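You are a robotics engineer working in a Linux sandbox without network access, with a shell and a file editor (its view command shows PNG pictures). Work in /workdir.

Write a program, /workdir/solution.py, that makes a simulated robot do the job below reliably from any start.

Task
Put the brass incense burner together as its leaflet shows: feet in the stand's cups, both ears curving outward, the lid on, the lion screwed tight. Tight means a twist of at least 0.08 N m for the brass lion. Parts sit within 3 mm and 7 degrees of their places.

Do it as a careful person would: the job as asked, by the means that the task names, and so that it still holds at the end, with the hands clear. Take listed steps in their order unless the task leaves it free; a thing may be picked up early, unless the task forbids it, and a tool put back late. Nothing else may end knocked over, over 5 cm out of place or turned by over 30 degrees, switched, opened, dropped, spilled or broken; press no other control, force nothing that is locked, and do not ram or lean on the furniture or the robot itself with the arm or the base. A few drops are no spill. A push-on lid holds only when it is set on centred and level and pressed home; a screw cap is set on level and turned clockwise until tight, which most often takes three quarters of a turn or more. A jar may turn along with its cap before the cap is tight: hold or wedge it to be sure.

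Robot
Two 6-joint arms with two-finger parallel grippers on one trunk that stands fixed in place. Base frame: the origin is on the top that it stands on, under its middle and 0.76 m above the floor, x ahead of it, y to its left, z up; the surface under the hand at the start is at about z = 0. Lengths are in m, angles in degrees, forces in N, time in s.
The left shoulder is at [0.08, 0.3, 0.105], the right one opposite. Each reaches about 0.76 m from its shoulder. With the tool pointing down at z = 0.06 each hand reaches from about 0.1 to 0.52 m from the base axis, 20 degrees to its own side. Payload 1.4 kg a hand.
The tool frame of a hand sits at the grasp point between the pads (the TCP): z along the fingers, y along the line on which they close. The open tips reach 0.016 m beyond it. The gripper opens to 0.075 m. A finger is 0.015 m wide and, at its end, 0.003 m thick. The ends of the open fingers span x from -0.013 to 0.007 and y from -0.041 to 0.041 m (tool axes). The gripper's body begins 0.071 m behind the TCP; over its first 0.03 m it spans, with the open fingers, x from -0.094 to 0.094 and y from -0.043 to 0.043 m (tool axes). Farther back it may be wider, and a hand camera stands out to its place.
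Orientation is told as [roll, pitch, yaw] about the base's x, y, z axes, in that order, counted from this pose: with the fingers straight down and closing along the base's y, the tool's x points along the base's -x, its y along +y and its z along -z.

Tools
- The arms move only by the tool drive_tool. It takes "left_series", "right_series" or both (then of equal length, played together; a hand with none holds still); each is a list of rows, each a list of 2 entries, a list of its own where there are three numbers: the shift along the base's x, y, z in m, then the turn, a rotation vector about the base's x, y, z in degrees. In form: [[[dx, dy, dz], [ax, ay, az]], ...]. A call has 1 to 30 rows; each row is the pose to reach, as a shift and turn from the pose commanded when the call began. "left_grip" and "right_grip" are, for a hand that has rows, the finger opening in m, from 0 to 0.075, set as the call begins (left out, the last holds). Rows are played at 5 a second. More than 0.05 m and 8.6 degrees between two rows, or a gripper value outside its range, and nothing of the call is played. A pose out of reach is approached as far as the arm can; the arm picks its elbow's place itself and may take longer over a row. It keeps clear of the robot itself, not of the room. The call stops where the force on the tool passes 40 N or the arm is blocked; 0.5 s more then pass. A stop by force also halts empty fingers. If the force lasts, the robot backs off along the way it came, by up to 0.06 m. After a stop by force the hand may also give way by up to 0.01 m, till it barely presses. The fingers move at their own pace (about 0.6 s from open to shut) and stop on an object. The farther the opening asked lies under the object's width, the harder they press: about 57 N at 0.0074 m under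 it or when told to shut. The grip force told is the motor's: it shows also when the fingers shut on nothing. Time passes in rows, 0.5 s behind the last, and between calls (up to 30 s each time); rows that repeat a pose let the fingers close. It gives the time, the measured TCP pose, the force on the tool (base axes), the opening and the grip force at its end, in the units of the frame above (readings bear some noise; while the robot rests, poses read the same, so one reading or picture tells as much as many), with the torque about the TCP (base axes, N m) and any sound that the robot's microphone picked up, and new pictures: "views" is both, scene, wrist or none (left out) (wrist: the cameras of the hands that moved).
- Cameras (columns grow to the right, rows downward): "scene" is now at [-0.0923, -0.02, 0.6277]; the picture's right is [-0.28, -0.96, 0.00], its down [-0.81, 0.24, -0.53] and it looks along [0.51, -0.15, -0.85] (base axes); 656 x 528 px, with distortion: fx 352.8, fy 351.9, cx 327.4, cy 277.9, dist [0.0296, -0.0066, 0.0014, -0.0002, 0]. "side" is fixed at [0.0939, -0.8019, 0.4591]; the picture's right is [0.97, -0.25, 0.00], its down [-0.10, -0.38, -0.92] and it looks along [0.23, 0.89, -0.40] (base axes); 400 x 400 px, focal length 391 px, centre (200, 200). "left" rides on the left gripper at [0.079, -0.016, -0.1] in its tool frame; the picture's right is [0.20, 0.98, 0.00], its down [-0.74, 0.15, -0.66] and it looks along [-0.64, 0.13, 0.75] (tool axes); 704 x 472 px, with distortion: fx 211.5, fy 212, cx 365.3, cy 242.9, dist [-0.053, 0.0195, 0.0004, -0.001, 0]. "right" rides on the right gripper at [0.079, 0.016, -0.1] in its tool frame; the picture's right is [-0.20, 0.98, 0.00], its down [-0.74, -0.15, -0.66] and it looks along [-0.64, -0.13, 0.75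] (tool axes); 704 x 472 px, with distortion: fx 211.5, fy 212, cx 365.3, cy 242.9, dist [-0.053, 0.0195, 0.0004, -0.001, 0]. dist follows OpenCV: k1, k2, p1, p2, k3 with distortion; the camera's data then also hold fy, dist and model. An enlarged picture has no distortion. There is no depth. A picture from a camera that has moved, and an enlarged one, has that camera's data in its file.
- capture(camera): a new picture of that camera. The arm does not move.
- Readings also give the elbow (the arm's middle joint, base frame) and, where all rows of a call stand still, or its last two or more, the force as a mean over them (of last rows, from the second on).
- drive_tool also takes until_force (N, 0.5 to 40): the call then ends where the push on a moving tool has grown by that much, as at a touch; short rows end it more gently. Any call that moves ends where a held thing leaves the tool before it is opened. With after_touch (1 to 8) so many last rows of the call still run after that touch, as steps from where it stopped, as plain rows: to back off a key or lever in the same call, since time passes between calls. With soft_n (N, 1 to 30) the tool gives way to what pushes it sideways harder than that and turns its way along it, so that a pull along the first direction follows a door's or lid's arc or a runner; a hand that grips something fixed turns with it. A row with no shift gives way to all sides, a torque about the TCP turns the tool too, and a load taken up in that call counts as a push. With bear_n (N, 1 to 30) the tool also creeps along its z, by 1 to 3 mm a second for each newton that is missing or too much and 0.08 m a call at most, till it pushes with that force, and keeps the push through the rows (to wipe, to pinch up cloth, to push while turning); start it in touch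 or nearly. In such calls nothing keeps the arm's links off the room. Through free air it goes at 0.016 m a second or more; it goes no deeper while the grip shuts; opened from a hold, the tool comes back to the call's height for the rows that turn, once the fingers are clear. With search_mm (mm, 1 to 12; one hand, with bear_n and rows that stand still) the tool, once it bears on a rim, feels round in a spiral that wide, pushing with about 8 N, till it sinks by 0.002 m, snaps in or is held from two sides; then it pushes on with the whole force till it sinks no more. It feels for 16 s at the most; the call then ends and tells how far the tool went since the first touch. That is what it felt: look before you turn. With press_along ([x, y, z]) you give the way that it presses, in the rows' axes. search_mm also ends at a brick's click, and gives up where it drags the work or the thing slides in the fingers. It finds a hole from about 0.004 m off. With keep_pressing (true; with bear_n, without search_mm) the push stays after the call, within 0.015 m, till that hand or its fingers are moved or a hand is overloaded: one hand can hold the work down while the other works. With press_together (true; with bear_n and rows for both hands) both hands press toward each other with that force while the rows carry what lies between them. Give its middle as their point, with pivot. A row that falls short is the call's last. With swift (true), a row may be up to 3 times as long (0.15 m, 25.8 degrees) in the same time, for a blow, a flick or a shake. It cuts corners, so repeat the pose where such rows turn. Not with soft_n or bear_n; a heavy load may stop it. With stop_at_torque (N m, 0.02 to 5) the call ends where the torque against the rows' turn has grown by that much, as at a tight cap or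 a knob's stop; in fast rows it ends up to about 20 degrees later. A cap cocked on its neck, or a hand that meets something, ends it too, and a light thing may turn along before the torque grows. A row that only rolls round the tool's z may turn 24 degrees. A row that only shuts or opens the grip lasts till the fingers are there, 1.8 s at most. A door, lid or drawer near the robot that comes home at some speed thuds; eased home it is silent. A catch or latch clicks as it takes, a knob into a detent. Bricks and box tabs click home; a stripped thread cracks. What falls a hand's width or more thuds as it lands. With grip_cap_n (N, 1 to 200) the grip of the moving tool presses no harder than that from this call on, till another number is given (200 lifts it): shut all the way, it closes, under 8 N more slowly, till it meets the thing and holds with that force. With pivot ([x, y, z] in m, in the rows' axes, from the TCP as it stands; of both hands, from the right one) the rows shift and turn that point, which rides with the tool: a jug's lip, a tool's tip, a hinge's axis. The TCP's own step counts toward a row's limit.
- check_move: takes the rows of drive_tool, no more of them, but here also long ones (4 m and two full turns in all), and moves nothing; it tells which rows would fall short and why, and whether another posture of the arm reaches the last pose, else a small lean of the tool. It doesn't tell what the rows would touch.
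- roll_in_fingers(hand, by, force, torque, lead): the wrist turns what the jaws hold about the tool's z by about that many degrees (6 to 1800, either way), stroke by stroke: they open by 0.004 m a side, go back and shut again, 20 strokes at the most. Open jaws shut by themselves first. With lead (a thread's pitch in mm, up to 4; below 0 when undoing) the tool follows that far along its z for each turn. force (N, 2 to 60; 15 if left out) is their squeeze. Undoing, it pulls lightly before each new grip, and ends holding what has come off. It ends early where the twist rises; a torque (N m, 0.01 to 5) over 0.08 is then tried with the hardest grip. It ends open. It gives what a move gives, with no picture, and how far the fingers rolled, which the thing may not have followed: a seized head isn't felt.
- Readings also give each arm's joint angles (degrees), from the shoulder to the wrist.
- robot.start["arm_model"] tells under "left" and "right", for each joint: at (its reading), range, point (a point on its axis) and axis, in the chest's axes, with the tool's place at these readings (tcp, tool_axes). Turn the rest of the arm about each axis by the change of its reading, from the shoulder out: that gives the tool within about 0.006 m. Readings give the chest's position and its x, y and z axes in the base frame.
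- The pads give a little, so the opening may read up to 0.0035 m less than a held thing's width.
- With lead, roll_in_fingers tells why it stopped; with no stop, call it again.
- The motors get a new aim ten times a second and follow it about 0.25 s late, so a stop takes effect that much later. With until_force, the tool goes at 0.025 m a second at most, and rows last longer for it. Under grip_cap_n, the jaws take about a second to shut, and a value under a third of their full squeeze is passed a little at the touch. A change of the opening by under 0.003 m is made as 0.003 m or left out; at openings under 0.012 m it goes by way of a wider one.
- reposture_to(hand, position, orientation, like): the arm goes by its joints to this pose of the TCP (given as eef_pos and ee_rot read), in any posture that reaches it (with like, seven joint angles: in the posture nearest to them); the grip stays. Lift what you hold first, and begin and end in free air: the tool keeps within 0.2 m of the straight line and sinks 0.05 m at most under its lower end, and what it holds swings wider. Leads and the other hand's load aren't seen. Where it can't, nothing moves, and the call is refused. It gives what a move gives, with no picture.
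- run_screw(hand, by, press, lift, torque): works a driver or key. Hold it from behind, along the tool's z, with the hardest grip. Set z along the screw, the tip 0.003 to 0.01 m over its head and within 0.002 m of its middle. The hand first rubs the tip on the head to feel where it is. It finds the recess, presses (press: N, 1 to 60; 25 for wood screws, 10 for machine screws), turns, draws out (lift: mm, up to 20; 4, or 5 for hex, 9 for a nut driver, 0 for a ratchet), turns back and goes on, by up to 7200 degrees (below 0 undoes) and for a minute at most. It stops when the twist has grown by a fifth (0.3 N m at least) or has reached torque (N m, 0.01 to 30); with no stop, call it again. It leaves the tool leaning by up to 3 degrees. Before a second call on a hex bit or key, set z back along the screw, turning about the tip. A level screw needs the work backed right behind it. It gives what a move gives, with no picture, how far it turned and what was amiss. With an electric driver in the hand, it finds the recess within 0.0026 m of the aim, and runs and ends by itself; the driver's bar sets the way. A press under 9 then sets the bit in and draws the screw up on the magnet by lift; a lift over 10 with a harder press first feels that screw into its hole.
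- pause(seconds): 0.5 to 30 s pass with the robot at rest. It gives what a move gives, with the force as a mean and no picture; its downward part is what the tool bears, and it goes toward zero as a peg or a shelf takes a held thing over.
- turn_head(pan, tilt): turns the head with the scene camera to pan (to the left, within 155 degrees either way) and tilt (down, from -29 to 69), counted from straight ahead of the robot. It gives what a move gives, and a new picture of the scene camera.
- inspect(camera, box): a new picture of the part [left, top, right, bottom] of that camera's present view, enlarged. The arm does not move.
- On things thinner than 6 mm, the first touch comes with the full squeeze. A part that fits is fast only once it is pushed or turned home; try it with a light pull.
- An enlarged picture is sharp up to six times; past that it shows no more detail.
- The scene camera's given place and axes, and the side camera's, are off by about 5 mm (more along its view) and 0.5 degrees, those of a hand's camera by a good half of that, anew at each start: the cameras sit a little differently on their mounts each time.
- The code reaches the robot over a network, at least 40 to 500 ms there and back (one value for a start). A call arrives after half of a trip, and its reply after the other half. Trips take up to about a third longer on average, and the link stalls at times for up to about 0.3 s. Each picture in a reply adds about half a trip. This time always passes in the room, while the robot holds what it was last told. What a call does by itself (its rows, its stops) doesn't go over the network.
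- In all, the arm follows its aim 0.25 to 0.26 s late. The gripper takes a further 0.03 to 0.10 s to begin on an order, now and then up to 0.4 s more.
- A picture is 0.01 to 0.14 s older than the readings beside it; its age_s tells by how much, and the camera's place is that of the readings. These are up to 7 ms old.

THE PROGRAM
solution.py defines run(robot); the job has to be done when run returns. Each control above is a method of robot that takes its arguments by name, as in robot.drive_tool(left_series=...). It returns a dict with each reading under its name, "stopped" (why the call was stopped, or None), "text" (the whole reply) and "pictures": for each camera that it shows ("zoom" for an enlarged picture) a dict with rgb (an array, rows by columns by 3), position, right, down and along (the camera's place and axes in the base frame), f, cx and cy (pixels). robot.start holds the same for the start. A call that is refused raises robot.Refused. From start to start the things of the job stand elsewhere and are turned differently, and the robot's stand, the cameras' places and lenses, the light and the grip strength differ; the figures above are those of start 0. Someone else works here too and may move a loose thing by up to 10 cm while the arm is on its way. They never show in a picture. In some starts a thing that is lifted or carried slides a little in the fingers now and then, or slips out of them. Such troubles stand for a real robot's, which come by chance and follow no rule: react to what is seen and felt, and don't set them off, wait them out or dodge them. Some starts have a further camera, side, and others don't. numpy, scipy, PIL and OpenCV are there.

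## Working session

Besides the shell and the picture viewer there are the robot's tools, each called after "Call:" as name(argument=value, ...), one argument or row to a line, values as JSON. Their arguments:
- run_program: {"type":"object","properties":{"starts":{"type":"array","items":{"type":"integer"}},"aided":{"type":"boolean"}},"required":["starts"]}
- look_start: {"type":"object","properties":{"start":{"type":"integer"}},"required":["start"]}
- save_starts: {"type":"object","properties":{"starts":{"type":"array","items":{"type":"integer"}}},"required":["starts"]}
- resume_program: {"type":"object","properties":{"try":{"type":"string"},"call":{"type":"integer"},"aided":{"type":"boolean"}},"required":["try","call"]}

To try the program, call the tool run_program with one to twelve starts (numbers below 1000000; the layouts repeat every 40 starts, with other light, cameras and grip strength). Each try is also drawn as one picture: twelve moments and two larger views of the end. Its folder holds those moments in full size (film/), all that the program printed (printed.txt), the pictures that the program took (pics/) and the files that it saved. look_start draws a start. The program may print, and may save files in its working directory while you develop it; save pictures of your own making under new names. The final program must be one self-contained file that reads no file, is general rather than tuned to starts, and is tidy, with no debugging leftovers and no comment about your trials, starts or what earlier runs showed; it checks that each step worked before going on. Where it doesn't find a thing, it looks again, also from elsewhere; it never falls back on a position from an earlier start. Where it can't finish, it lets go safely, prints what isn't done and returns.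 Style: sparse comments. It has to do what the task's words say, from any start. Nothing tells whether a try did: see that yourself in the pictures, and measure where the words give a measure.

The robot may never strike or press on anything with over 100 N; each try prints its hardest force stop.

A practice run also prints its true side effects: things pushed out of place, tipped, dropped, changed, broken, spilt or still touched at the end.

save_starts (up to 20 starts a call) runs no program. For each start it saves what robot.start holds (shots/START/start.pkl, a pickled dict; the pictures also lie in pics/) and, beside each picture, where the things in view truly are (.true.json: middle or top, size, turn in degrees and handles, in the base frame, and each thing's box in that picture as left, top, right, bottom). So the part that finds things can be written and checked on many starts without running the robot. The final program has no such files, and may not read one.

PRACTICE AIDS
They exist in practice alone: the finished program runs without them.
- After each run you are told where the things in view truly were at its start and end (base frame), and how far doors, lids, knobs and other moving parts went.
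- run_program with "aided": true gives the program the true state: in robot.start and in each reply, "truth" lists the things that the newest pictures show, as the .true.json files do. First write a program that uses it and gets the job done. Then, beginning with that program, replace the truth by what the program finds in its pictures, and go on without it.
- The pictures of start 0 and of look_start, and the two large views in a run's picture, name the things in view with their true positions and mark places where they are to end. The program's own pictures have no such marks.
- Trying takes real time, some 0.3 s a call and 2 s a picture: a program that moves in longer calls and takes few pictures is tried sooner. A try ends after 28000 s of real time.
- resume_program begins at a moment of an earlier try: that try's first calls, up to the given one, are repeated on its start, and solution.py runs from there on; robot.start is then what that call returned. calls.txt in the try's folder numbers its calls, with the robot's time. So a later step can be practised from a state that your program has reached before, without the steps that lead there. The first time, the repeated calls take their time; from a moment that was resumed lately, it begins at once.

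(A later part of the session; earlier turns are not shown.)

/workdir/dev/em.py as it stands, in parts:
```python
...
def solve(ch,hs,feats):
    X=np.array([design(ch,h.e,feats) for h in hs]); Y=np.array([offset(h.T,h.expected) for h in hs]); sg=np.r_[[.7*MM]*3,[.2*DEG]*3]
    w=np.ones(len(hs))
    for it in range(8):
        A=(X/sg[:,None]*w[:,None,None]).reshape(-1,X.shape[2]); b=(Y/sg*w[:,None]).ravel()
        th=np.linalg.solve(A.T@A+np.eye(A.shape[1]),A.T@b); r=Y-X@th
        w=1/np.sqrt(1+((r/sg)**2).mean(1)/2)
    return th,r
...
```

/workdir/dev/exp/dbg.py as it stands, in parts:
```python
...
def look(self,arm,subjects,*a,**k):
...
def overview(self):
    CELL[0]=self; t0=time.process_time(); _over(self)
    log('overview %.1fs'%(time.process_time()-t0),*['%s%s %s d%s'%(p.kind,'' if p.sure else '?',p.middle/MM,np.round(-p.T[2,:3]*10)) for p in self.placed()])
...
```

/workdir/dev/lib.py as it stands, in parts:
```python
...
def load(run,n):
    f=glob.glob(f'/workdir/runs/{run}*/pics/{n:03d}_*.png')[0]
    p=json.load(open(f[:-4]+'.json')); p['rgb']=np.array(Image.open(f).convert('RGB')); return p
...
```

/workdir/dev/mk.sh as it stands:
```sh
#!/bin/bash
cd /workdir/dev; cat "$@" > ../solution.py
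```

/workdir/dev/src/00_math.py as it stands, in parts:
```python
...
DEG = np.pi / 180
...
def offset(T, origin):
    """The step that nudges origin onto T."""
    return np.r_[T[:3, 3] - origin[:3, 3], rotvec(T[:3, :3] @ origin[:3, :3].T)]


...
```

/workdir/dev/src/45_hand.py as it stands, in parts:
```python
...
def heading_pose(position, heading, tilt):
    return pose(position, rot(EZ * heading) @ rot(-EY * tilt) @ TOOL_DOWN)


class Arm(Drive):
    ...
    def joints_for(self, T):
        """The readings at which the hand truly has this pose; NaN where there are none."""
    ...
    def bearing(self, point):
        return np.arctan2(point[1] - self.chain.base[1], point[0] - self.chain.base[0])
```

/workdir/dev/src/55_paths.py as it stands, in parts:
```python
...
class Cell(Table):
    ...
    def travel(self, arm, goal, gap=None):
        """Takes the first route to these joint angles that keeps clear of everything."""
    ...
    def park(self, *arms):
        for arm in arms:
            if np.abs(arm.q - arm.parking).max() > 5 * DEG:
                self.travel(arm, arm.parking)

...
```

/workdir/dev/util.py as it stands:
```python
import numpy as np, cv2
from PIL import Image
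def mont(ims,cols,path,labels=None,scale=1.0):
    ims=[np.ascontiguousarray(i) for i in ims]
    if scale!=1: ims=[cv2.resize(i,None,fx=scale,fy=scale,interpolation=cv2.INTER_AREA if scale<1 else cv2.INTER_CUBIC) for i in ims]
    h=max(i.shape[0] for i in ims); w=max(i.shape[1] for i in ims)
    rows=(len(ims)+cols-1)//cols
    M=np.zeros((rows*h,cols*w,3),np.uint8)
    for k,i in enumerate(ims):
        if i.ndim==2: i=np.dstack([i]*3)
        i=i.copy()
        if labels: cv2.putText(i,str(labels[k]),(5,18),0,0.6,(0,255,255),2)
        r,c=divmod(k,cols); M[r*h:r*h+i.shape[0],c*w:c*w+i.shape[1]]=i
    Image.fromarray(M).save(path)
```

```bash
cd /workdir/dev; cat src/50_table.py src/55_paths.py; cat exp/dbg.py exp/e6.py
```

```text
# ---------------------------------------------------------------- what is where

TURN_STEP = {"bowl": 15, "block": 12, "ear": 12, "lion": 20, "stand": 360, "lid": 360}
WORK_AREA = np.array(list(itertools.product((0.05, 0.62), (-0.38, 0.32), (0, 0.1))))
WELL_SEEN = 0.42


def turned(degrees):
    return pose(axes=rot(EZ * degrees * DEG))


class Part(Body):
    """A thing of the job. It rests on the table, is held, or is seated on a carrier."""

    def __init__(self, kind):
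        super().__init__(None, SHAPES[kind])
        self.kind, self.carrier, self.seat, self.sure = kind, None, None, False

    @property
    def middle(self):
        return apply(self.T, self.shape.middle)

    def play(self):
        """How far it may lie off its seat."""
        return doubt(0.5, 1, 2, 3) if self.kind == "ear" else doubt(0.7, 1, 0.7, 0.1 if self.kind == "lid" else 2)

    def suppose(self, T, xy=2, yaw=2):
        """Expects it to rest about there."""
        level = self.kind not in ("ear", "lion") and T[2, 2] > 0.999
        if level and self.carrier is None:
            T = pose([*T[:2, 3], 0], rot(EZ * yaw_of(T)))
        if self.carrier:
            self.expect(T, doubt(xy + 3, 3, 3, yaw + 3))
        else:
            self.expect(T, doubt(xy, 0.3, 0.15, yaw) if level else doubt(xy, 1.2, 3, yaw))


class Table:
    """The parts, as the cameras find them."""

    def __init__(self, robot):
        self.robot = robot
        self.arms = [Arm(robot, side) for side in ("left", "right")]
        picture = robot.start["pictures"]["scene"]
        self.head = Body(camera_pose(picture), None, doubt(0.1, 8, 0.6, 0.01))
        self.camera = View(picture, self.head)
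        self.parts = [Part(kind) for kind in ("stand", "bowl", "lid", "block", "ear", "ear", "lion")]
        self.stand, self.bowl, self.lid, self.block, *self.ears, self.lion = self.parts
        self.leaflet, self.chart = None, None

    def loose(self, part):
        return part.carrier is None and all(arm.held is not part for arm in self.arms)

    def placed(self):
        return [part for part in self.parts if part.T is not None]

    def burner(self):
        return [self.stand, *(part for part in self.parts if part.carrier)]

    def screens(self):
        return [screen for arm in self.arms for screen in arm.screens()]

    def links(self, parts):
        return [(part, part.carrier, part.seat, part.play()) for part in parts if part.carrier in parts]

    def fit_burner(self, view, T, blockers):
        """Fits the stand with all that sits on it, starting from a pose of the stand."""
        parts = self.burner()
        for part in parts:
            part.suppose(part.carrier.T @ part.seat if part.carrier else T, 5, 6)
        support = fit([view], parts, parts, blockers, (5, 2.5, 1.2), self.links(parts))
        return np.mean([support.get((view, part), 0) for part in parts[:2]])

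    def candidates(self, chart, part):
        if part is self.stand and self.bowl.carrier:
            cloud = np.vstack([apply(inv(part.T) @ member.T, member.shape.cloud) for member in self.burner()])
            whole = types.SimpleNamespace(cloud=cloud, middle=cloud.mean(0), tone="brass")
            return [T for _, T in chart.search(whole, [turned(yaw) for yaw in range(0, 360, 15)], 6)]
        poses = [resting(part.kind, down, yaw=yaw * DEG) for down in RESTS[part.kind]
                 for yaw in range(0, 360, TURN_STEP[part.kind] if down == UPRIGHT else min(TURN_STEP[part.kind], 20))]
        found = [T for _, T in chart.search(part.shape, poses, 8 if len(RESTS[part.kind]) > 2 else 3)]
        if part is self.stand:
            return [T @ turned(yaw) for T in found[:2] for yaw in range(0, 120, 12)]
        if part.kind == "ear" and self.block.T is not None:
            found += [self.block.T @ pose([x, 0, 0.028]) @ turned(yaw) for x in (-0.035, 0.035) for yaw in (90, -90)]
        return found

    def judge(self, view, chart, part, T, blockers):
        """Fits a part from this pose on. Returns how well edges and colours bear it out."""
        if part is self.stand:
            return self.fit_burner(view, T, blockers), chart.match(part.shape, part.T, 0)[0] if not self.bowl.carrier else 1
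        part.suppose(T, 5, 0.1 if part is self.lid and T[2, 2] > 0.999 else 8)
        support = fit([view], [part], [part], blockers, (5, 2.5, 1.2)).get((view, part), 0)
        return support, chart.match(part.shape, part.T, 0)[0]

    def find(self, view, wanted):
        """Confirms or searches the wanted parts in one view. Those that it finds become sure."""
        chart, screens = Chart(view), self.screens()
        chart.cover_leaflet(self.leaflet)

        def blockers():
            return screens + [p for p in self.placed() if p.sure]

        def accept(part):
            for member in self.burner() if part is self.stand else [part]:
                member.sure = True
                if member is not self.block:
                    chart.cover(member)

        def good(support, colour):
            return support > WELL_SEEN and colour > 0.35 and support + colour > 1.05

        for part in self.placed():
            if part not in wanted and part.carrier is None:
                accept(part)
        for part in wanted:
            before = [(p, p.T) for p in self.placed()]
            if part.T is not None and good(*self.judge(view, chart, part, part.T, blockers())):
                accept(part)
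            else:
                for p, T in before:
                    p.T = T
        for part in (part for part in wanted if not part.sure):
            before, results = [(p, p.T) for p in self.parts], []
            for T in self.candidates(chart, part):
                if all(np.linalg.norm(apply(T, part.shape.middle) - p.middle) > 0.02 for p in self.placed() if p.sure):
                    results.append((self.judge(view, chart, part, T, blockers()), part.T))
            best = max(results, key=lambda r: sum(r[0]), default=None)
            if best and good(*best[0]):
                self.judge(view, chart, part, best[1], blockers())
                accept(part)
            else:
                for p, T in before:
                    p.T = T
        return chart

    def overview(self):
        """Goes over the whole table with the scene camera."""
        for arm in self.arms:
            arm.expect()
        view = View(mosaic(self.robot, box_round(self.camera, WORK_AREA), self.camera.size), self.head)
        first = self.leaflet is None
        if first:
            whole = self.robot.capture(camera="scene")["pictures"]["scene"]
            self.leaflet = Body(leaflet_in(View(whole, self.head)), SHAPES["leaflet"])
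        wanted = [part for part in self.parts if self.loose(part)]
        for part in wanted:
            part.sure = False
        if first:
            self.find(view, wanted[:3])
            upright = [part for part in wanted[:3] if part.sure]
            for part in upright:
                part.suppose(part.T, 10, 3)
            fit([view], upright, [*upright, self.head], spans=(3, 1.5, 1.2))
            self.leaflet.T = leaflet_in(View(whole, self.head))
        self.chart = self.find(view, wanted)

    def zoom(self, name, camera, points):
        box = box_round(camera, points, camera.size / 6)
        if box:
            return View(self.robot.inspect(camera=name, box=box)["pictures"]["zoom"], camera.body, camera.mount)

    def look(self, arm, subjects, focus=None, grip=None):
        """Measures hand, load and subjects against each other, with the hand's camera and the scene camera.

        grip is the doubt about the load's place in the hand. Returns each body's support."""
        arm.expect()
        points = np.vstack([apply(p.T, p.shape.hull) for p in subjects]) if focus is None else focus
        points = np.vstack([points + margin for margin in 0.008 * np.vstack([np.eye(3), -np.eye(3)])])
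        wrist, scene = self.zoom(arm.side, arm.camera, points), self.zoom("scene", self.camera, points)
        views = [view for view in (wrist, scene) if view]
        bodies = [*subjects, arm.held] if arm.held else [*subjects]
        blockers = [*self.placed(), *arm.screens()]
        before, links = [(p, p.T) for p in bodies], self.links(subjects)
        if arm.held:
            links.append((arm.held, arm.hand, arm.hold, doubt(0.7, 0.7, 1, 1) if grip is None else grip))
        for attempt in range(2):
            arm.hand.T = arm.hand.expected
            for part, T in before:
                part.suppose(T, 2 + 3 * attempt, 0.1 if part is self.lid else 2 + 4 * attempt)
            if arm.held:
                arm.held.expect(arm.hand.T @ arm.hold, doubt(100, 100, 50, 50))
            if wrist and (attempt or not arm.calibrated):
                aim(wrist, subjects, blockers, 3 if arm.calibrated else 8)
                if arm.held:
                    arm.held.T = arm.hand.T @ arm.hold
            spans = (10, 6, 3, 1.5, 1) if attempt or not arm.calibrated else (5, 2.5, 1.2, 0.8)
            support = fit(views, bodies, [arm.hand, *bodies], blockers, spans, links)
            seen = {part: max(support.get((view, part), 0) for view in views) for part in bodies}
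            anchored = max(support.get((wrist, part), 0) for part in subjects)
            if arm.held:
                anchored = max(anchored, support.get((scene, arm.held), 0))
            if min(anchored, seen[subjects[0]], seen.get(arm.held, 1)) > WELL_SEEN:
                arm.learn()
                if arm.held:
                    arm.hold = inv(arm.hand.T) @ arm.held.T
                return seen
        for part, T in before:
            part.T = T
        raise Trouble(f"the {subjects[0].kind} or the load is not where it was expected")


# ---------------------------------------------------------------- moving among things

POST = Shape([rod([0, 0, 0], [0, 0, 600], 48), rod([0, 0, 0], [0, 0, 30], 66)], spacing=8)
ARM_FOOT = Shape([rod([0, 0, 0], [0, 0, 130], 55), box(0, 0, 0, 10, 38, 102)], spacing=8)
FAR = 0.03


def gap_to(body, balls):
    """The least distance from balls (centre, radius) to a body, up to FAR."""
    local = apply(inv(body.T), balls[:, :3])
    near = np.linalg.norm(local - body.shape.middle, axis=1) < body.shape.radius + balls[:, 3] + FAR
    least = FAR
    for group in (near & (balls[:, 3] == 0), near & (balls[:, 3] > 0)):
        if group.any():
            radii = balls[group, 3]
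            least = min(least, (body.shape.tree.query(local[group], distance_upper_bound=radii.max() + FAR)[0]
                                - radii).min())
    return least


def as_balls(points):
    return np.c_[points, np.zeros(len(points))]


class Cell(Table):
    """The table with the two arms that move over it."""

    def __init__(self, robot):
        super().__init__(robot)
        self.fixtures = [Body(np.eye(4), POST), *(Body(pose([*arm.chain.base[:2], 0]), ARM_FOOT) for arm in self.arms)]

    def obstacles(self, *but):
        held = [arm.held for arm in self.arms]
        things = [*self.placed(), self.leaflet] if self.leaflet else []
        return [body for body in things if body not in but and body not in held] + self.fixtures

    def clearance(self, arm, q, gap, obstacles, load=None, hand=None):
        """How near the arm and its load, a shape with its pose in the hand, come to the obstacles."""
        hand = arm.true(q) if hand is None else hand
        gripper, links = arm.bulk(q, hand, gap)
        if load:
            gripper = np.vstack([gripper, as_balls(apply(hand @ load[1], load[0].sparse))])
        everything, own_foot = np.vstack([gripper, links]), self.fixtures[1 + self.arms.index(arm)]
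        return min(gap_to(body, gripper if body is own_foot else everything) for body in obstacles)

    def headroom(self, arm, q, gap, load):
        hand = arm.true(q)
        gripper = arm.bulk(q, hand, gap)[0]
        low = (gripper[:, 2] - gripper[:, 3]).min()
        return min(low, apply(hand @ load[1], load[0].hull)[:, 2].min()) if load else low

    def routes(self, arm, goal):
        yield []
        ends = [arm.true(q) for q in (arm.q, goal)]
        for reach in (1, 0.36, 0.27):
            for height in (0.08, 0.12, 0.16, 0.2, 0.24, 0.28):
                stops = []
                for T in ends:
                    out = T[:3, 3] - [*arm.chain.base[:2], T[2, 3]]
                    inward = out * min(reach / np.linalg.norm(out) - 1, 0)
                    stops.append(arm.eased(shifted(T, inward + EZ * max(height - T[2, 3], 0))))
                if not np.isnan(stops).any() and height > min(T[2, 3] for T in ends):
                    yield stops
        high = [arm.tucked(arm.bearing(apply(T, arm.chain.wrist))) for T in ends]
        lifted = [arm.eased(shifted(T, 0.07 * EZ)) for T in ends]
        yield high
        if not np.isnan(lifted).any():
            yield [lifted[0], *high, lifted[1]]

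    def travel(self, arm, goal, gap=None):
        """Takes the first route to these joint angles that keeps clear of everything."""
        if np.isnan(goal).any():
            raise Trouble("a pose is out of reach")
        arm.expect()
        obstacles, load = self.obstacles(), arm.held and (arm.held.shape, arm.hold)
        width, pace = max(arm.gap, gap or 0), 0.6 if arm.held else 1

        def room(q):
            return min(self.clearance(arm, q, width, obstacles, load), self.headroom(arm, q, width, load))

        ends, best = [(arm.chain.fk(q)[:3, 3], room(q)) for q in (arm.q, goal)], (-0.012, None)
        for stops in self.routes(arm, goal):
            path = []
            for a, b in zip([arm.q, *stops], [*stops, goal]):
                length = np.linalg.norm(arm.chain.fk(a)[:3, 3] - arm.chain.fk(b)[:3, 3])
                path += between(a, b, int(max(length / 0.025, np.abs(a - b).max() / (5 * DEG)) / pace) + 1)
            worst = 0
            for q in path:
                needed = min(0.02, *(r + 0.1 * np.linalg.norm(arm.chain.fk(q)[:3, 3] - p) - MM for p, r in ends))
                worst = min(worst, room(q) - needed)
                if worst <= best[0]:
                    break
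            best = max(best, (worst, path), key=lambda b: b[0])
            if worst == 0:
                break
        if best[1] is None:
            raise Trouble("no clear way for the arm")
        arm.follow(best[1], grip=gap)
        if np.abs(arm.q - goal).max() > 5 * DEG:
            arm.resync()
            raise Trouble(f"the {arm.side} arm did not get there")

    def slide(self, arm, T, step=0.006, **options):
        """Moves the hand in a straight line."""
        start = arm.true(arm.q)
        way = offset(T, start)
        n = int(max(np.linalg.norm(way[:3]) / step, np.linalg.norm(way[3:]) / (4 * DEG))) + 1
        path = [arm.joints_for(nudge(start, way * k / n)) for k in range(1, n + 1)]
        if (arm.chain.room(np.array(path)) < 0).any():
            raise Trouble("a pose is out of reach")
        arm.follow(path, **options)
        return path[-1]

    def park(self, *arms):
        for arm in arms:
            if np.abs(arm.q - arm.parking).max() > 5 * DEG:
                self.travel(arm, arm.parking)

    def calibrate(self, arm):
        """Finds the hand's camera against the fingers, then the hand against the table."""
        bearing = np.clip(arm.bearing(self.stand.T[:3, 3]), -70 * DEG, 70 * DEG)
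        for swing, radius, height, tilt in ((0, 0.2, 0.22, 20), (-0.45, 0.24, 0.2, 25)):
            self.travel(arm, arm.tucked(bearing - swing * arm.outward, radius, height, tilt), OPEN)
            arm.expect()
            if not swing:
                fingers = Body(np.eye(4), fingers_shape(arm.gap / MM))
                camera = Body(arm.camera.mount, None, doubt(3.5, 3.5, 0.05, 0.05))
                view = self.zoom(arm.side, arm.camera, apply(arm.hand.T, fingers.shape.cloud[
                    fingers.shape.cloud[:, 2] > -0.03] * 1.2))
                view.body, view.mount = camera, np.eye(4)
                if max(fit([view], [fingers], [camera], [Body(np.eye(4), PALM)], (7, 4, 2, 1)).values()) > 0.3:
                    arm.camera.mount = camera.T
            self.look(arm, [*self.burner(), *(p for p in (self.bowl, self.lid) if self.loose(p) and p.sure)])
            arm.calibrated = True


# ---- development only
import pickle, time, os
from PIL import Image
np.set_printoptions(precision=1,suppress=True,linewidth=200)
U=np.r_[[MM]*3,[DEG]*3]; LOGF=open('log.txt','w'); COUNT=[0]; CELL=[None]
def log(*a):
    t=max(x.reply['t'] for x in CELL[0].arms) if CELL[0] else 0
    print('%4.0f'%t,*a,file=LOGF,flush=True)
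def overlay(view,bodies,blockers):
    im=view.rgb.copy()
    for b in bodies:
        P,a,o,_=view.contour(b,list(bodies)+[x for x in blockers if x not in bodies],250)
        for (u,v),oo in zip(view.project(P).round().astype(int),o): im[v,u:u+2]=(0,255,255) if oo else (255,0,255)
    return im
_fit=fit; LAST={}
def fit(views,bodies,free,blockers=(),*a,**k):
    r=_fit(views,bodies,free,blockers,*a,**k); LAST.update(views=views,bodies=bodies,blockers=blockers,r=r,ims=None)
    if LAST.get('on'): LAST['ims']=[overlay(v,bodies,blockers) for v in views]; LAST['n']=LAST.get('n',0)+1
    return r
_look=Table.look
def look(self,arm,subjects,*a,**k):
    CELL[0]=self; LAST.update(on=True,n=0); COUNT[0]+=1; T0=subjects[0].T; h0=arm.hold; ok='FAIL'; t0=time.process_time()
    try:
        r=_look(self,arm,subjects,*a,**k); ok='ok'; return r
    finally:
        LAST['on']=False; vs=LAST['views']
        log(' look',COUNT[0],arm.side[0],ok,'x%d'%LAST['n'],' '.join('%s:%s'%(b.kind,'/'.join('%.2f'%LAST['r'].get((v,b),-1) for v in vs)) for b in LAST['bodies']),'hand',offset(arm.hand.T,arm.hand.expected)/U,'subj',(offset(subjects[0].T,T0)/U)[[0,1,2,5]],*(['hold',offset(arm.hold,h0)/U] if arm.held else []),'%.1fs'%(time.process_time()-t0))
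        ims=LAST['ims']; ims[0]=ims[0][::-1,::-1]; M=np.zeros((max(i.shape[0] for i in ims),sum(i.shape[1] for i in ims),3),np.uint8); x=0
        for i in ims: M[:i.shape[0],x:x+i.shape[1]]=i; x+=i.shape[1]
        Image.fromarray(M).save('L%03d.jpg'%COUNT[0],quality=88)
Table.look=look
_over=Table.overview
def overview(self):
    CELL[0]=self; t0=time.process_time(); _over(self)
    log('overview %.1fs'%(time.process_time()-t0),*['%s%s %s d%s'%(p.kind,'' if p.sure else '?',p.middle/MM,np.round(-p.T[2,:3]*10)) for p in self.placed()])
Table.overview=overview
def run(robot):
    c=Cell(robot)
    for a in c.arms:
        a.follow([a.tucked(0),a.parking])
    c.overview()
    L,R=c.arms
    c.calibrate(L); c.park(L); c.calibrate(R)
    S=c.stand.T[:3,3]; b=R.bearing(S)
    T=heading_pose([S[0],S[1],.085],b,20*DEG); g=R.joints_for(T); c.travel(R,g); c.look(R,[c.stand])
    rs=np.random.RandomState(0); rec=[]
    for k in range(36):
        R.follow([g+rs.uniform(-1,1,6)*np.array([.8,.6,.6,1.2,1.8,1.8])*DEG] if k%3==0 else [R.q+rs.randn(6)*np.array([.2,.2,.2,.4,.5,.5])*DEG])
        R.expect(); v=c.zoom('right',R.camera,apply(c.stand.T,c.stand.shape.hull)*1.0); R.hand.doubt=doubt(5,5,2,2)
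        r=fit([v],[c.stand],[R.hand],R.screens(),(5,2.5,1.2,.8))
        rec.append((R.q,R.hand.T,R.chain.fk(R.q),R.chain.jacobian(R.q),list(r.values())))
    pickle.dump(rec,open('log.pkl','wb'))
    c.park(R)
```

Call:
run_program(
  starts=[8],
  aided=true,
)

```text
start 8: the program crashed; ended at 56 s after 27 calls; force stops 0; side effects: none; picture: runs/013_start8/film.png
truly, at the start (base frame, m): burner stand middle [0.164, -0.101, 0.017], turned 164.0 degrees; burner bowl middle [0.392, -0.276, 0.052], turned -32.0 degrees; burner lid middle [0.252, 0.028, 0.025], turned -103.0 degrees; burner ear middle [0.463, -0.16, 0.053], turned 43.0 degrees; burner ear middle [0.342, -0.045, 0.012], turned 115.0 degrees; brass lion middle [0.245, -0.188, 0.023], turned -44.0 degrees; wooden ear block middle [0.476, -0.196, 0.014], turned -47.0 degrees; lotus seed dish middle [0.576, 0.527, 0.023], turned 145.0 degrees; burner leaflet middle [0.487, 0.077, 0.133], turned -45.0 degrees; sweets box leaflet middle [0.602, 0.291, 0.133], turned 135.0 degrees; dining chair middle [0.267, 0.568, -0.342], turned 45.0 degrees; dining chair middle [0.491, -0.348, -0.342], turned -132.0 degrees; sweets box lid middle [0.601, 0.707, 0.041], turned 135.0 degrees
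truly, at the end (base frame, m): burner stand middle [0.133, -0.011, 0.017], turned 164.0 degrees; burner bowl middle [0.392, -0.276, 0.052], turned -32.0 degrees; burner lid middle [0.252, 0.028, 0.025], turned -103.0 degrees; burner ear middle [0.463, -0.16, 0.053], turned 43.0 degrees; burner ear middle [0.342, -0.045, 0.012], turned 115.0 degrees; brass lion middle [0.245, -0.188, 0.023], turned -44.0 degrees; wooden ear block middle [0.476, -0.196, 0.014], turned -47.0 degrees; fish sauce bottle middle [-0.156, -0.198, 0.134], turned 155.0 degrees; burner leaflet middle [0.487, 0.077, 0.133], turned -45.0 degrees; fish sauce bottle cap middle [-0.156, -0.198, 0.264], turned 155.0 degrees
Traceback (most recent call last):
  File "solution.py", line 1304, in run
    T=heading_pose([S[0],S[1],.085],b,20*DEG); g=R.joints_for(T); c.travel(R,g); c.look(R,[c.stand])
                                                                                 ~~~~~~^^^^^^^^^^^^^
  File "solution.py", line 1283, in look
    r=_look(self,arm,subjects,*a,**k); ok='ok'; return r
  File "solution.py", line 1121, in look
    raise Trouble(f"the {subjects[0].kind} or the load is not where it was expected")
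<run_path>.Trouble: the stand or the load is not where it was expected
```

```bash
cd /workdir/runs/013_start8; cat log.txt; cat calls.txt | cut -c1-200; ls
```

```text
  12 overview 7.6s stand [166.2 -96.   17.2] d[ -0.   0. -10.] bowl [ 393.1 -273.1   52.1] d[ -0.  -0. -10.] lid [255.   32.8  25. ] d[  0.  -0. -10.] block [ 477.6 -192.5   13.9] d[  0.   0. -10.] ear [ 466.2 -157.6   52. ] d[  0.  -0. -10.] ear [344.7 -41.2  12.1] d[ -0. -10.  -1.] lion [ 245.8 -185.8   23.2] d[ -0.   0. -10.]
  28  look 1 l ok x1 stand:0.75/0.70 bowl:0.66/0.72 lid:0.79/0.87 hand [ 0.3  8.6 -3.7  1.   1.3  1.6] subj [ 0.2  0.  -0.1 -0.1] 0.5s
  33  look 2 l ok x1 stand:0.75/0.71 bowl:0.69/0.71 lid:0.84/0.87 hand [ 2.7 -2.5  1.7 -0.5 -0.1 -0.1] subj [ 0. -0.  0.  0.] 0.4s
  46  look 3 r ok x1 stand:0.75/0.69 bowl:0.64/0.50 lid:0.84/0.88 hand [-4.4  2.5 -2.3  0.4  1.6 -1.1] subj [-0.1 -0.1 -0.  -0. ] 0.5s
  51  look 4 r ok x1 stand:0.72/0.73 bowl:0.66/0.54 lid:0.83/0.88 hand [0.4 0.6 1.7 0.4 0.  0.1] subj [ 0.1  0.  -0.  -0. ] 0.3s
  55  look 5 r FAIL x2 stand:0.04/0.07 hand [ 1.3 -0.1  0.2 -0.  -0.2 -0.1] subj [0. 0. 0. 0.] 0.3s
1 0.9 s reposture_to
2 1.9 s reposture_to
3 6.9 s drive_tool
4 11.7 s drive_tool
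5 12.0 s inspect
6 12.5 s inspect
7 12.9 s inspect
8 13.3 s inspect
9 13.8 s capture
10 28.2 s drive_tool
11 28.5 s inspect
12 28.9 s inspect
13 29.4 s inspect
14 32.9 s drive_tool
15 33.2 s inspect
16 33.7 s inspect
17 39.6 s drive_tool
18 46.1 s drive_tool
19 46.4 s inspect
20 46.9 s inspect
21 47.3 s inspect
22 50.7 s drive_tool
23 51.0 s inspect
24 51.4 s inspect
25 54.9 s drive_tool
26 55.2 s inspect
27 55.6 s inspect
L001.jpg
L002.jpg
L003.jpg
L004.jpg
L005.jpg
calls.txt
film
film.png
log.txt
pics
printed.txt
solution.py
```

View /workdir/runs/013_start8/film.png

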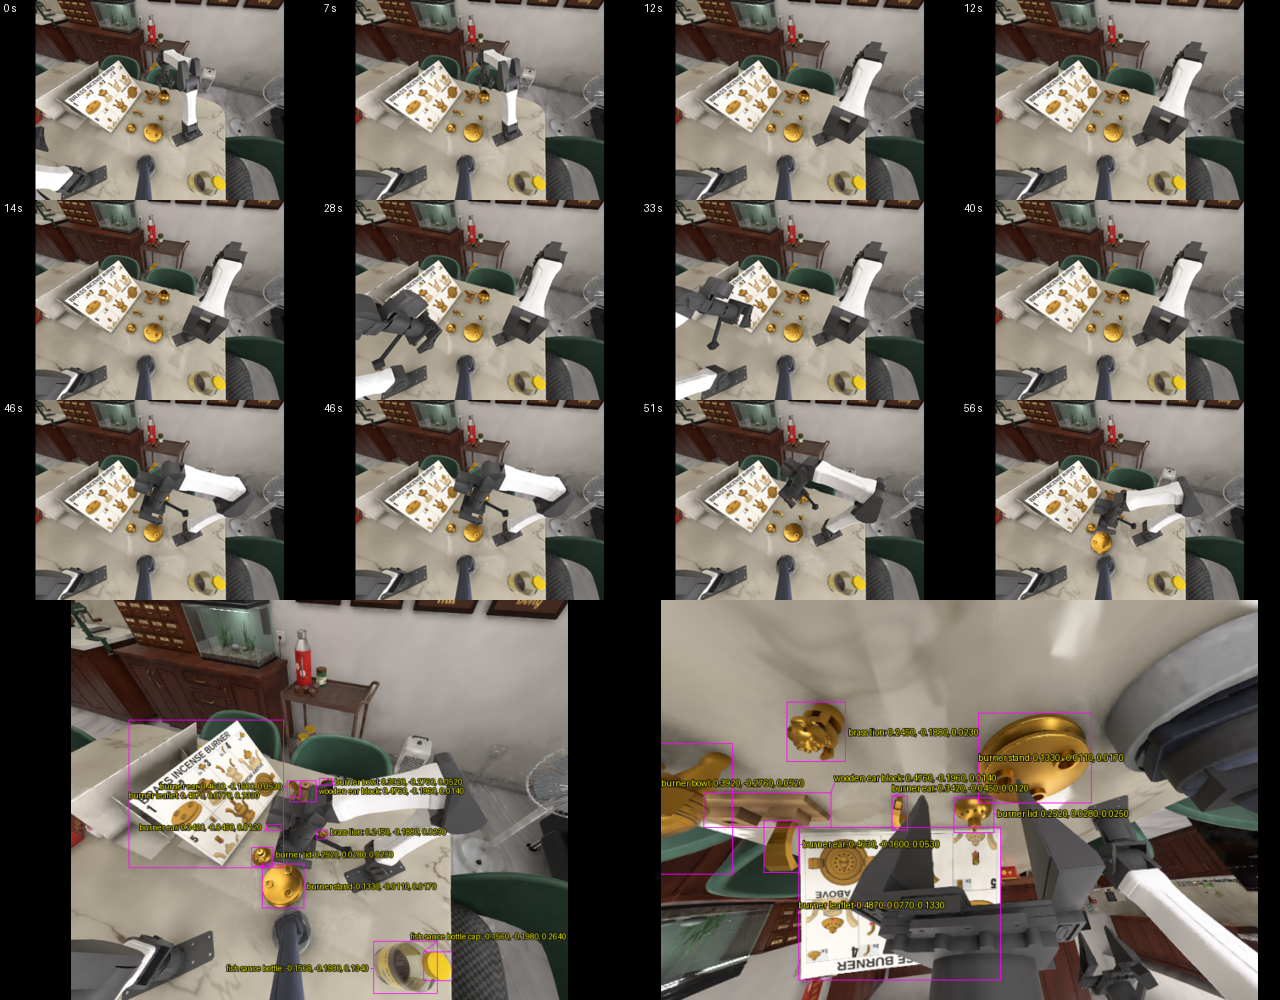

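```bash
cd /workdir/dev; python - <<'E'
s=open('exp/e6.py').read()
old=s[s.index("    S=c.stand.T"):s.index("    rs=np")]
new='''    for k in range(3):
        S=c.stand.T[:3,3]; b=R.bearing(S)
        T=heading_pose([S[0],S[1],.085],b,20*DEG); g=R.joints_for(T); c.travel(R,g)
        try: c.look(R,[c.stand]); break
        except Trouble: c.park(R); c.overview()
'''
open('exp/e6.py','w').write(s.replace(old,new))
E
./mk.sh src/[0-5]*.py exp/dbg.py exp/e6.py
```

```text
(no output)
```

Call:
run_program(
  starts=[8],
  aided=true,
)

```text
start 8: the program ran to its end; ended at 142 s after 100 calls; force stops 0; side effects: none; picture: runs/014_start8/film.png
truly, at the start (base frame, m): burner stand middle [0.164, -0.101, 0.017], turned 164.0 degrees; burner bowl middle [0.392, -0.276, 0.052], turned -32.0 degrees; burner lid middle [0.252, 0.028, 0.025], turned -103.0 degrees; burner ear middle [0.463, -0.16, 0.053], turned 43.0 degrees; burner ear middle [0.342, -0.045, 0.012], turned 115.0 degrees; brass lion middle [0.245, -0.188, 0.023], turned -44.0 degrees; wooden ear block middle [0.476, -0.196, 0.014], turned -47.0 degrees; lotus seed dish middle [0.576, 0.527, 0.023], turned 145.0 degrees; burner leaflet middle [0.487, 0.077, 0.133], turned -45.0 degrees; sweets box leaflet middle [0.602, 0.291, 0.133], turned 135.0 degrees; dining chair middle [0.267, 0.568, -0.342], turned 45.0 degrees; dining chair middle [0.491, -0.348, -0.342], turned -132.0 degrees; sweets box lid middle [0.601, 0.707, 0.041], turned 135.0 degrees
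truly, at the end (base frame, m): burner stand middle [0.164, -0.101, 0.017], turned 164.0 degrees; burner bowl middle [0.392, -0.276, 0.052], turned -32.0 degrees; burner lid middle [0.252, 0.028, 0.025], turned -103.0 degrees; burner ear middle [0.463, -0.16, 0.053], turned 43.0 degrees; burner ear middle [0.342, -0.045, 0.012], turned 115.0 degrees; brass lion middle [0.245, -0.188, 0.023], turned -44.0 degrees; fish sauce bottle cap middle [-0.156, -0.198, 0.264], turned 155.0 degrees; fish sauce bottle middle [-0.156, -0.198, 0.134], turned 155.0 degrees
```

```bash
cd /workdir/runs/014_start8; cat log.txt; cd /workdir/dev; cat > t20.py <<'E'
from lib import *
import pickle,sys
np.set_printoptions(precision=2,suppress=True,linewidth=200)
rec=pickle.load(open(sys.argv[1],'rb'))
q0=rec[0][0]; E=[]
for q,T,F,J,s in rec:
    d=offset(T,F); E.append(d)
E=np.array(E); m=E.mean(0); print('mean',m/U,'sd',E.std(0)/U)
J=rec[0][3]; prev=q0
for (q,T,F,J,s),d in zip(rec,E):
    print(np.round((q-q0)/DEG,2),np.round((q-prev)/DEG,2),'|',(d-m)/U,'|',np.linalg.solve(J,d-m)/DEG,round(s[0],2)); prev=q
E
python t20.py ../runs/014_start8/log.pkl
```

```text
  12 overview 5.8s stand [166.2 -96.   17.2] d[ -0.   0. -10.] bowl [ 393.2 -273.1   52.1] d[ -0.  -0. -10.] lid [255.   32.7  25. ] d[  0.  -0. -10.] block [ 477.7 -192.5   13.9] d[  0.   0. -10.] ear [ 466.3 -157.6   52.1] d[  0.  -0. -10.] ear [344.7 -41.2  12.1] d[ -0. -10.  -1.] lion [ 245.9 -185.8   23.2] d[ -0.   0. -10.]
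  26  look 1 l ok x1 stand:0.75/0.70 bowl:0.66/0.71 lid:0.80/0.87 hand [ 0.   8.5 -3.4  0.9  1.3  1.5] subj [ 0.2  0.  -0.2 -0.2] 0.5s
  30  look 2 l ok x1 stand:0.74/0.71 bowl:0.67/0.72 lid:0.86/0.88 hand [ 3.2 -2.1  1.6 -0.5 -0.1 -0. ] subj [ 0. -0.  0.  0.] 0.4s
  44  look 3 r ok x1 stand:0.75/0.69 bowl:0.65/0.58 lid:0.84/0.88 hand [-5.   2.9 -2.3  0.4  1.8 -0.9] subj [-0.1 -0.1 -0.   0. ] 0.5s
  48  look 4 r ok x1 stand:0.73/0.72 bowl:0.65/0.54 lid:0.82/0.88 hand [ 0.6  0.1  1.7  0.4 -0.2  0. ] subj [ 0.1  0.  -0.  -0. ] 0.4s
  53  look 5 r ok x1 stand:0.71/0.74 hand [ 1.5  0.6 -0.5 -0.1  0.  -0.2] subj [-0.3  0.   0.2  0.1] 0.2s
mean [-3.    2.56 -2.53  0.38  1.61 -0.87] sd [0.36 0.22 0.17 0.05 0.04 0.12]
[0. 0. 0. 0. 0. 0.] [0. 0. 0. 0. 0. 0.] | [-0.27  0.29 -0.02  0.04 -0.06  0.09] | [ 0.12 -0.03  0.03 -0.07  0.05  0.02] 0.71
[ 0.04 -0.04  0.1   0.15  0.02  0.6 ] [ 0.04 -0.04  0.1   0.15  0.02  0.6 ] | [-0.17  0.29  0.31 -0.01 -0.04  0.05] | [ 0.1   0.02 -0.08  0.05  0.05  0.04] 0.71
[0.17 0.01 0.12 0.28 0.8  0.53] [ 0.13  0.05  0.02  0.13  0.78 -0.07] | [-0.01  0.11 -0.09  0.07  0.02  0.05] | [-0.03 -0.03  0.05 -0.07 -0.08 -0.06] 0.72
[-0.32  0.46 -0.24  1.03  0.75 -0.78] [-0.49  0.45 -0.36  0.76 -0.05 -1.31] | [-0.2   0.27 -0.14  0.04  0.03 -0.01] | [ 0.04  0.02  0.02 -0.06 -0.03  0.07] 0.73
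[-0.3   0.24  0.01  0.49  0.71 -1.13] [ 0.02 -0.23  0.26 -0.54 -0.04 -0.35] | [-0.14  0.18 -0.06  0.01  0.01  0.  ] | [ 0.04  0.02  0.   -0.03 -0.    0.04] 0.72
[-0.    0.78  0.01  0.82  0.62 -2.1 ] [ 0.29  0.54 -0.01  0.33 -0.09 -0.97] | [ 0.59 -0.18  0.13  0.05 -0.04 -0.24] | [-0.14 -0.03  0.   -0.03  0.04  0.09] 0.72
[ 0.66 -0.01 -0.05  0.53 -0.38 -1.36] [ 0.66 -0.79 -0.05 -0.29 -1.    0.74] | [ 0.37 -0.2  -0.27 -0.02 -0.07 -0.09] | [-0.05 -0.    0.07 -0.07  0.08  0.02] 0.72
[ 0.58 -0.34 -0.47  1.29 -0.51 -1.43] [-0.08 -0.33 -0.42  0.76 -0.13 -0.08] | [ 0.1  -0.44 -0.13 -0.05 -0.02 -0.05] | [-0.04 -0.04  0.05  0.03  0.04 -0.01] 0.71
[ 0.14 -0.18 -0.73  1.22 -1.06 -1.28] [-0.44  0.16 -0.27 -0.07 -0.55  0.15] | [-0.35  0.21  0.03 -0.04  0.01  0.14] | [ 0.11  0.05 -0.05  0.04 -0.   -0.03] 0.72
[-0.2  -0.11  0.28 -1.19  1.53 -1.68] [-0.34  0.08  1.01 -2.41  2.59 -0.4 ] | [-0.5   0.17 -0.06  0.02  0.09  0.14] | [ 0.06  0.    0.01  0.02 -0.11 -0.04] 0.72
[-0.03 -0.06  0.25 -1.11  1.39 -1.8 ] [ 0.17  0.04 -0.03  0.08 -0.14 -0.12] | [ 0.51 -0.21 -0.05  0.03 -0.06 -0.1 ] | [-0.11 -0.04  0.05 -0.07  0.03 -0.02] 0.73
[-0.14 -0.22  0.27 -1.78  1.44 -2.07] [-0.11 -0.16  0.02 -0.68  0.05 -0.27] | [ 0.2  -0.07 -0.16 -0.03  0.03  0.04] | [-0.07  0.05 -0.   -0.01 -0.05 -0.1 ] 0.72
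[-0.04 -0.15  0.   -0.84  0.46  0.71] [ 0.1   0.08 -0.27  0.94 -0.98  2.78] | [ 0.46 -0.2  -0.06  0.03  0.01 -0.  ] | [-0.15 -0.01  0.02 -0.04 -0.08 -0.13] 0.72
[ 0.01 -0.43  0.06 -1.02  0.06  0.2 ] [ 0.05 -0.28  0.05 -0.18 -0.4  -0.51] | [ 0.43 -0.11 -0.16 -0.03  0.03 -0.11] | [-0.11  0.07 -0.02 -0.01 -0.01 -0.  ] 0.71
[-0.03 -0.35 -0.25 -0.61  0.05 -0.57] [-0.03  0.08 -0.31  0.41 -0.   -0.78] | [ 0.25 -0.21 -0.05 -0.01 -0.   -0.1 ] | [-0.07 -0.01  0.01 -0.    0.01  0.02] 0.71
[ 0.38  0.18 -0.38  0.92  0.27  1.01] [ 0.4   0.53 -0.12  1.53  0.22  1.59] | [-0.24  0.17  0.05 -0.03 -0.02 -0.06] | [ 0.11  0.03 -0.03  0.03  0.09  0.14] 0.71
[ 0.09  0.27 -0.39  1.15  0.31  1.4 ] [-0.29  0.09 -0.01  0.24  0.03  0.39] | [ 0.09  0.15  0.21  0.02 -0.01 -0.11] | [ 0.    0.01 -0.05  0.02  0.04  0.11] 0.72
[ 0.27  0.42 -0.35  2.07  0.35  1.57] [0.18 0.15 0.04 0.91 0.05 0.17] | [ 0.59 -0.21  0.26 -0.05  0.05 -0.19] | [-0.17  0.08 -0.12  0.11 -0.01  0.02] 0.71
[ 0.11  0.31 -0.57 -0.8   0.89 -1.01] [-0.16 -0.11 -0.22 -2.87  0.54 -2.58] | [ 0.16 -0.26 -0.16 -0.04  0.05 -0.05] | [-0.09  0.02  0.01  0.02 -0.04 -0.02] 0.72
[-0.27  1.05 -0.96 -0.93  1.69 -0.25] [-0.38  0.74 -0.39 -0.13  0.8   0.76] | [-0.43  0.2  -0.19  0.07  0.07  0.2 ] | [ 0.04 -0.04  0.07 -0.07 -0.14 -0.12] 0.72
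[-0.14  1.15 -1.15 -0.01  1.52  0.06] [ 0.14  0.1  -0.19  0.92 -0.17  0.31] | [-0.19  0.06 -0.25  0.01  0.02  0.  ] | [ 0.03 -0.    0.06 -0.06 -0.01  0.04] 0.71
[ 0.09  0.76 -0.15  0.81 -0.99  1.12] [ 0.23 -0.38  1.    0.82 -2.51  1.06] | [ 0.39 -0.06  0.01  0.01 -0.08 -0.18] | [-0.04 -0.01  0.01 -0.04  0.11  0.11] 0.72
[ 0.2   0.42  0.04  1.26 -1.29  1.13] [ 0.11 -0.35  0.19  0.45 -0.3   0.01] | [ 0.36 -0.23  0.23  0.04 -0.04 -0.18] | [-0.1  -0.07  0.    0.01  0.04  0.08] 0.71
[ 0.1   0.62  0.13  1.66 -1.7   1.41] [-0.11  0.2   0.09  0.4  -0.41  0.28] | [ 0.27 -0.25  0.31 -0.01 -0.11 -0.2 ] | [ 0.   -0.07 -0.02  0.05  0.17  0.16] 0.72
[ 0.07 -0.57 -0.33 -1.21  1.45 -1.5 ] [-0.03 -1.19 -0.46 -2.87  3.15 -2.91] | [ 0.12 -0.1  -0.2  -0.01  0.07 -0.04] | [-0.08  0.03  0.01 -0.01 -0.07 -0.02] 0.72
[ 0.21 -0.64 -0.01 -1.61  0.87 -1.18] [ 0.14 -0.08  0.31 -0.4  -0.58  0.32] | [-0.05  0.09 -0.11 -0.01  0.04  0.17] | [-0.02  0.04 -0.01 -0.01 -0.1  -0.17] 0.71
[ 0.1  -0.56  0.36 -1.32  0.08 -0.73] [-0.11  0.08  0.37  0.29 -0.79  0.45] | [-0.32  0.16  0.14  0.   -0.09  0.07] | [ 0.15 -0.04  0.01 -0.    0.1   0.05] 0.72
[-0.1  -0.16 -0.42  0.83  1.   -0.57] [-0.2   0.41 -0.77  2.15  0.92  0.16] | [-0.34  0.15  0.18  0.1   0.03  0.1 ] | [ 0.03 -0.08  0.02 -0.01 -0.09 -0.04] 0.73
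[-0.19 -0.31 -0.42  0.45  1.68 -1.11] [-0.09 -0.15 -0.01 -0.39  0.68 -0.55] | [-0.44  0.36  0.01  0.09  0.02  0.06] | [ 0.1  -0.05  0.04 -0.06 -0.04  0.06] 0.72
[-0.57 -0.41 -0.47  1.09  2.04 -1.01] [-0.38 -0.1  -0.05  0.65  0.36  0.11] | [-0.39  0.24 -0.18  0.08  0.01  0.1 ] | [ 0.08 -0.06  0.09 -0.1  -0.05 -0.01] 0.73
[ 0.81 -0.17 -0.17 -0.04 -1.19  0.58] [ 1.38  0.24  0.3  -1.13 -3.23  1.58] | [ 0.63 -0.31 -0.02 -0.02 -0.   -0.04] | [-0.18  0.02 -0.01  0.01 -0.04 -0.13] 0.71
[ 0.43 -0.42  0.18  0.05 -0.98  0.6 ] [-0.38 -0.24  0.36  0.09  0.21  0.02] | [-0.38 -0.1   0.22  0.01  0.01  0.14] | [ 0.05 -0.07 -0.    0.07 -0.04 -0.07] 0.72
[ 0.6  -0.54  0.22  0.23 -1.27  0.1 ] [ 0.17 -0.12  0.04  0.18 -0.29 -0.5 ] | [ 0.3  -0.45  0.34 -0.08  0.02 -0.07] | [-0.11  0.01 -0.1   0.17  0.   -0.05] 0.71
[ 0.31 -0.4  -0.17 -0.84 -0.06 -0.35] [-0.29  0.14 -0.39 -1.07  1.2  -0.45] | [-0.3   0.35 -0.1  -0.04 -0.02  0.11] | [ 0.14  0.07 -0.03 -0.01  0.05  0.01] 0.72
[ 0.26 -0.41 -0.86 -0.92 -0.7   0.34] [-0.05 -0.01 -0.69 -0.08 -0.63  0.7 ] | [-0.42  0.15  0.1  -0.15  0.01  0.2 ] | [ 0.14  0.11 -0.12  0.15  0.03 -0.07] 0.71
[-0.06 -0.15 -0.92 -1.53 -0.32  0.05] [-0.32  0.26 -0.06 -0.61  0.37 -0.29] | [-0.65 -0.03 -0.07 -0.1   0.02  0.14] | [ 0.16  0.01 -0.01  0.09  0.03 -0.  ] 0.71
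```

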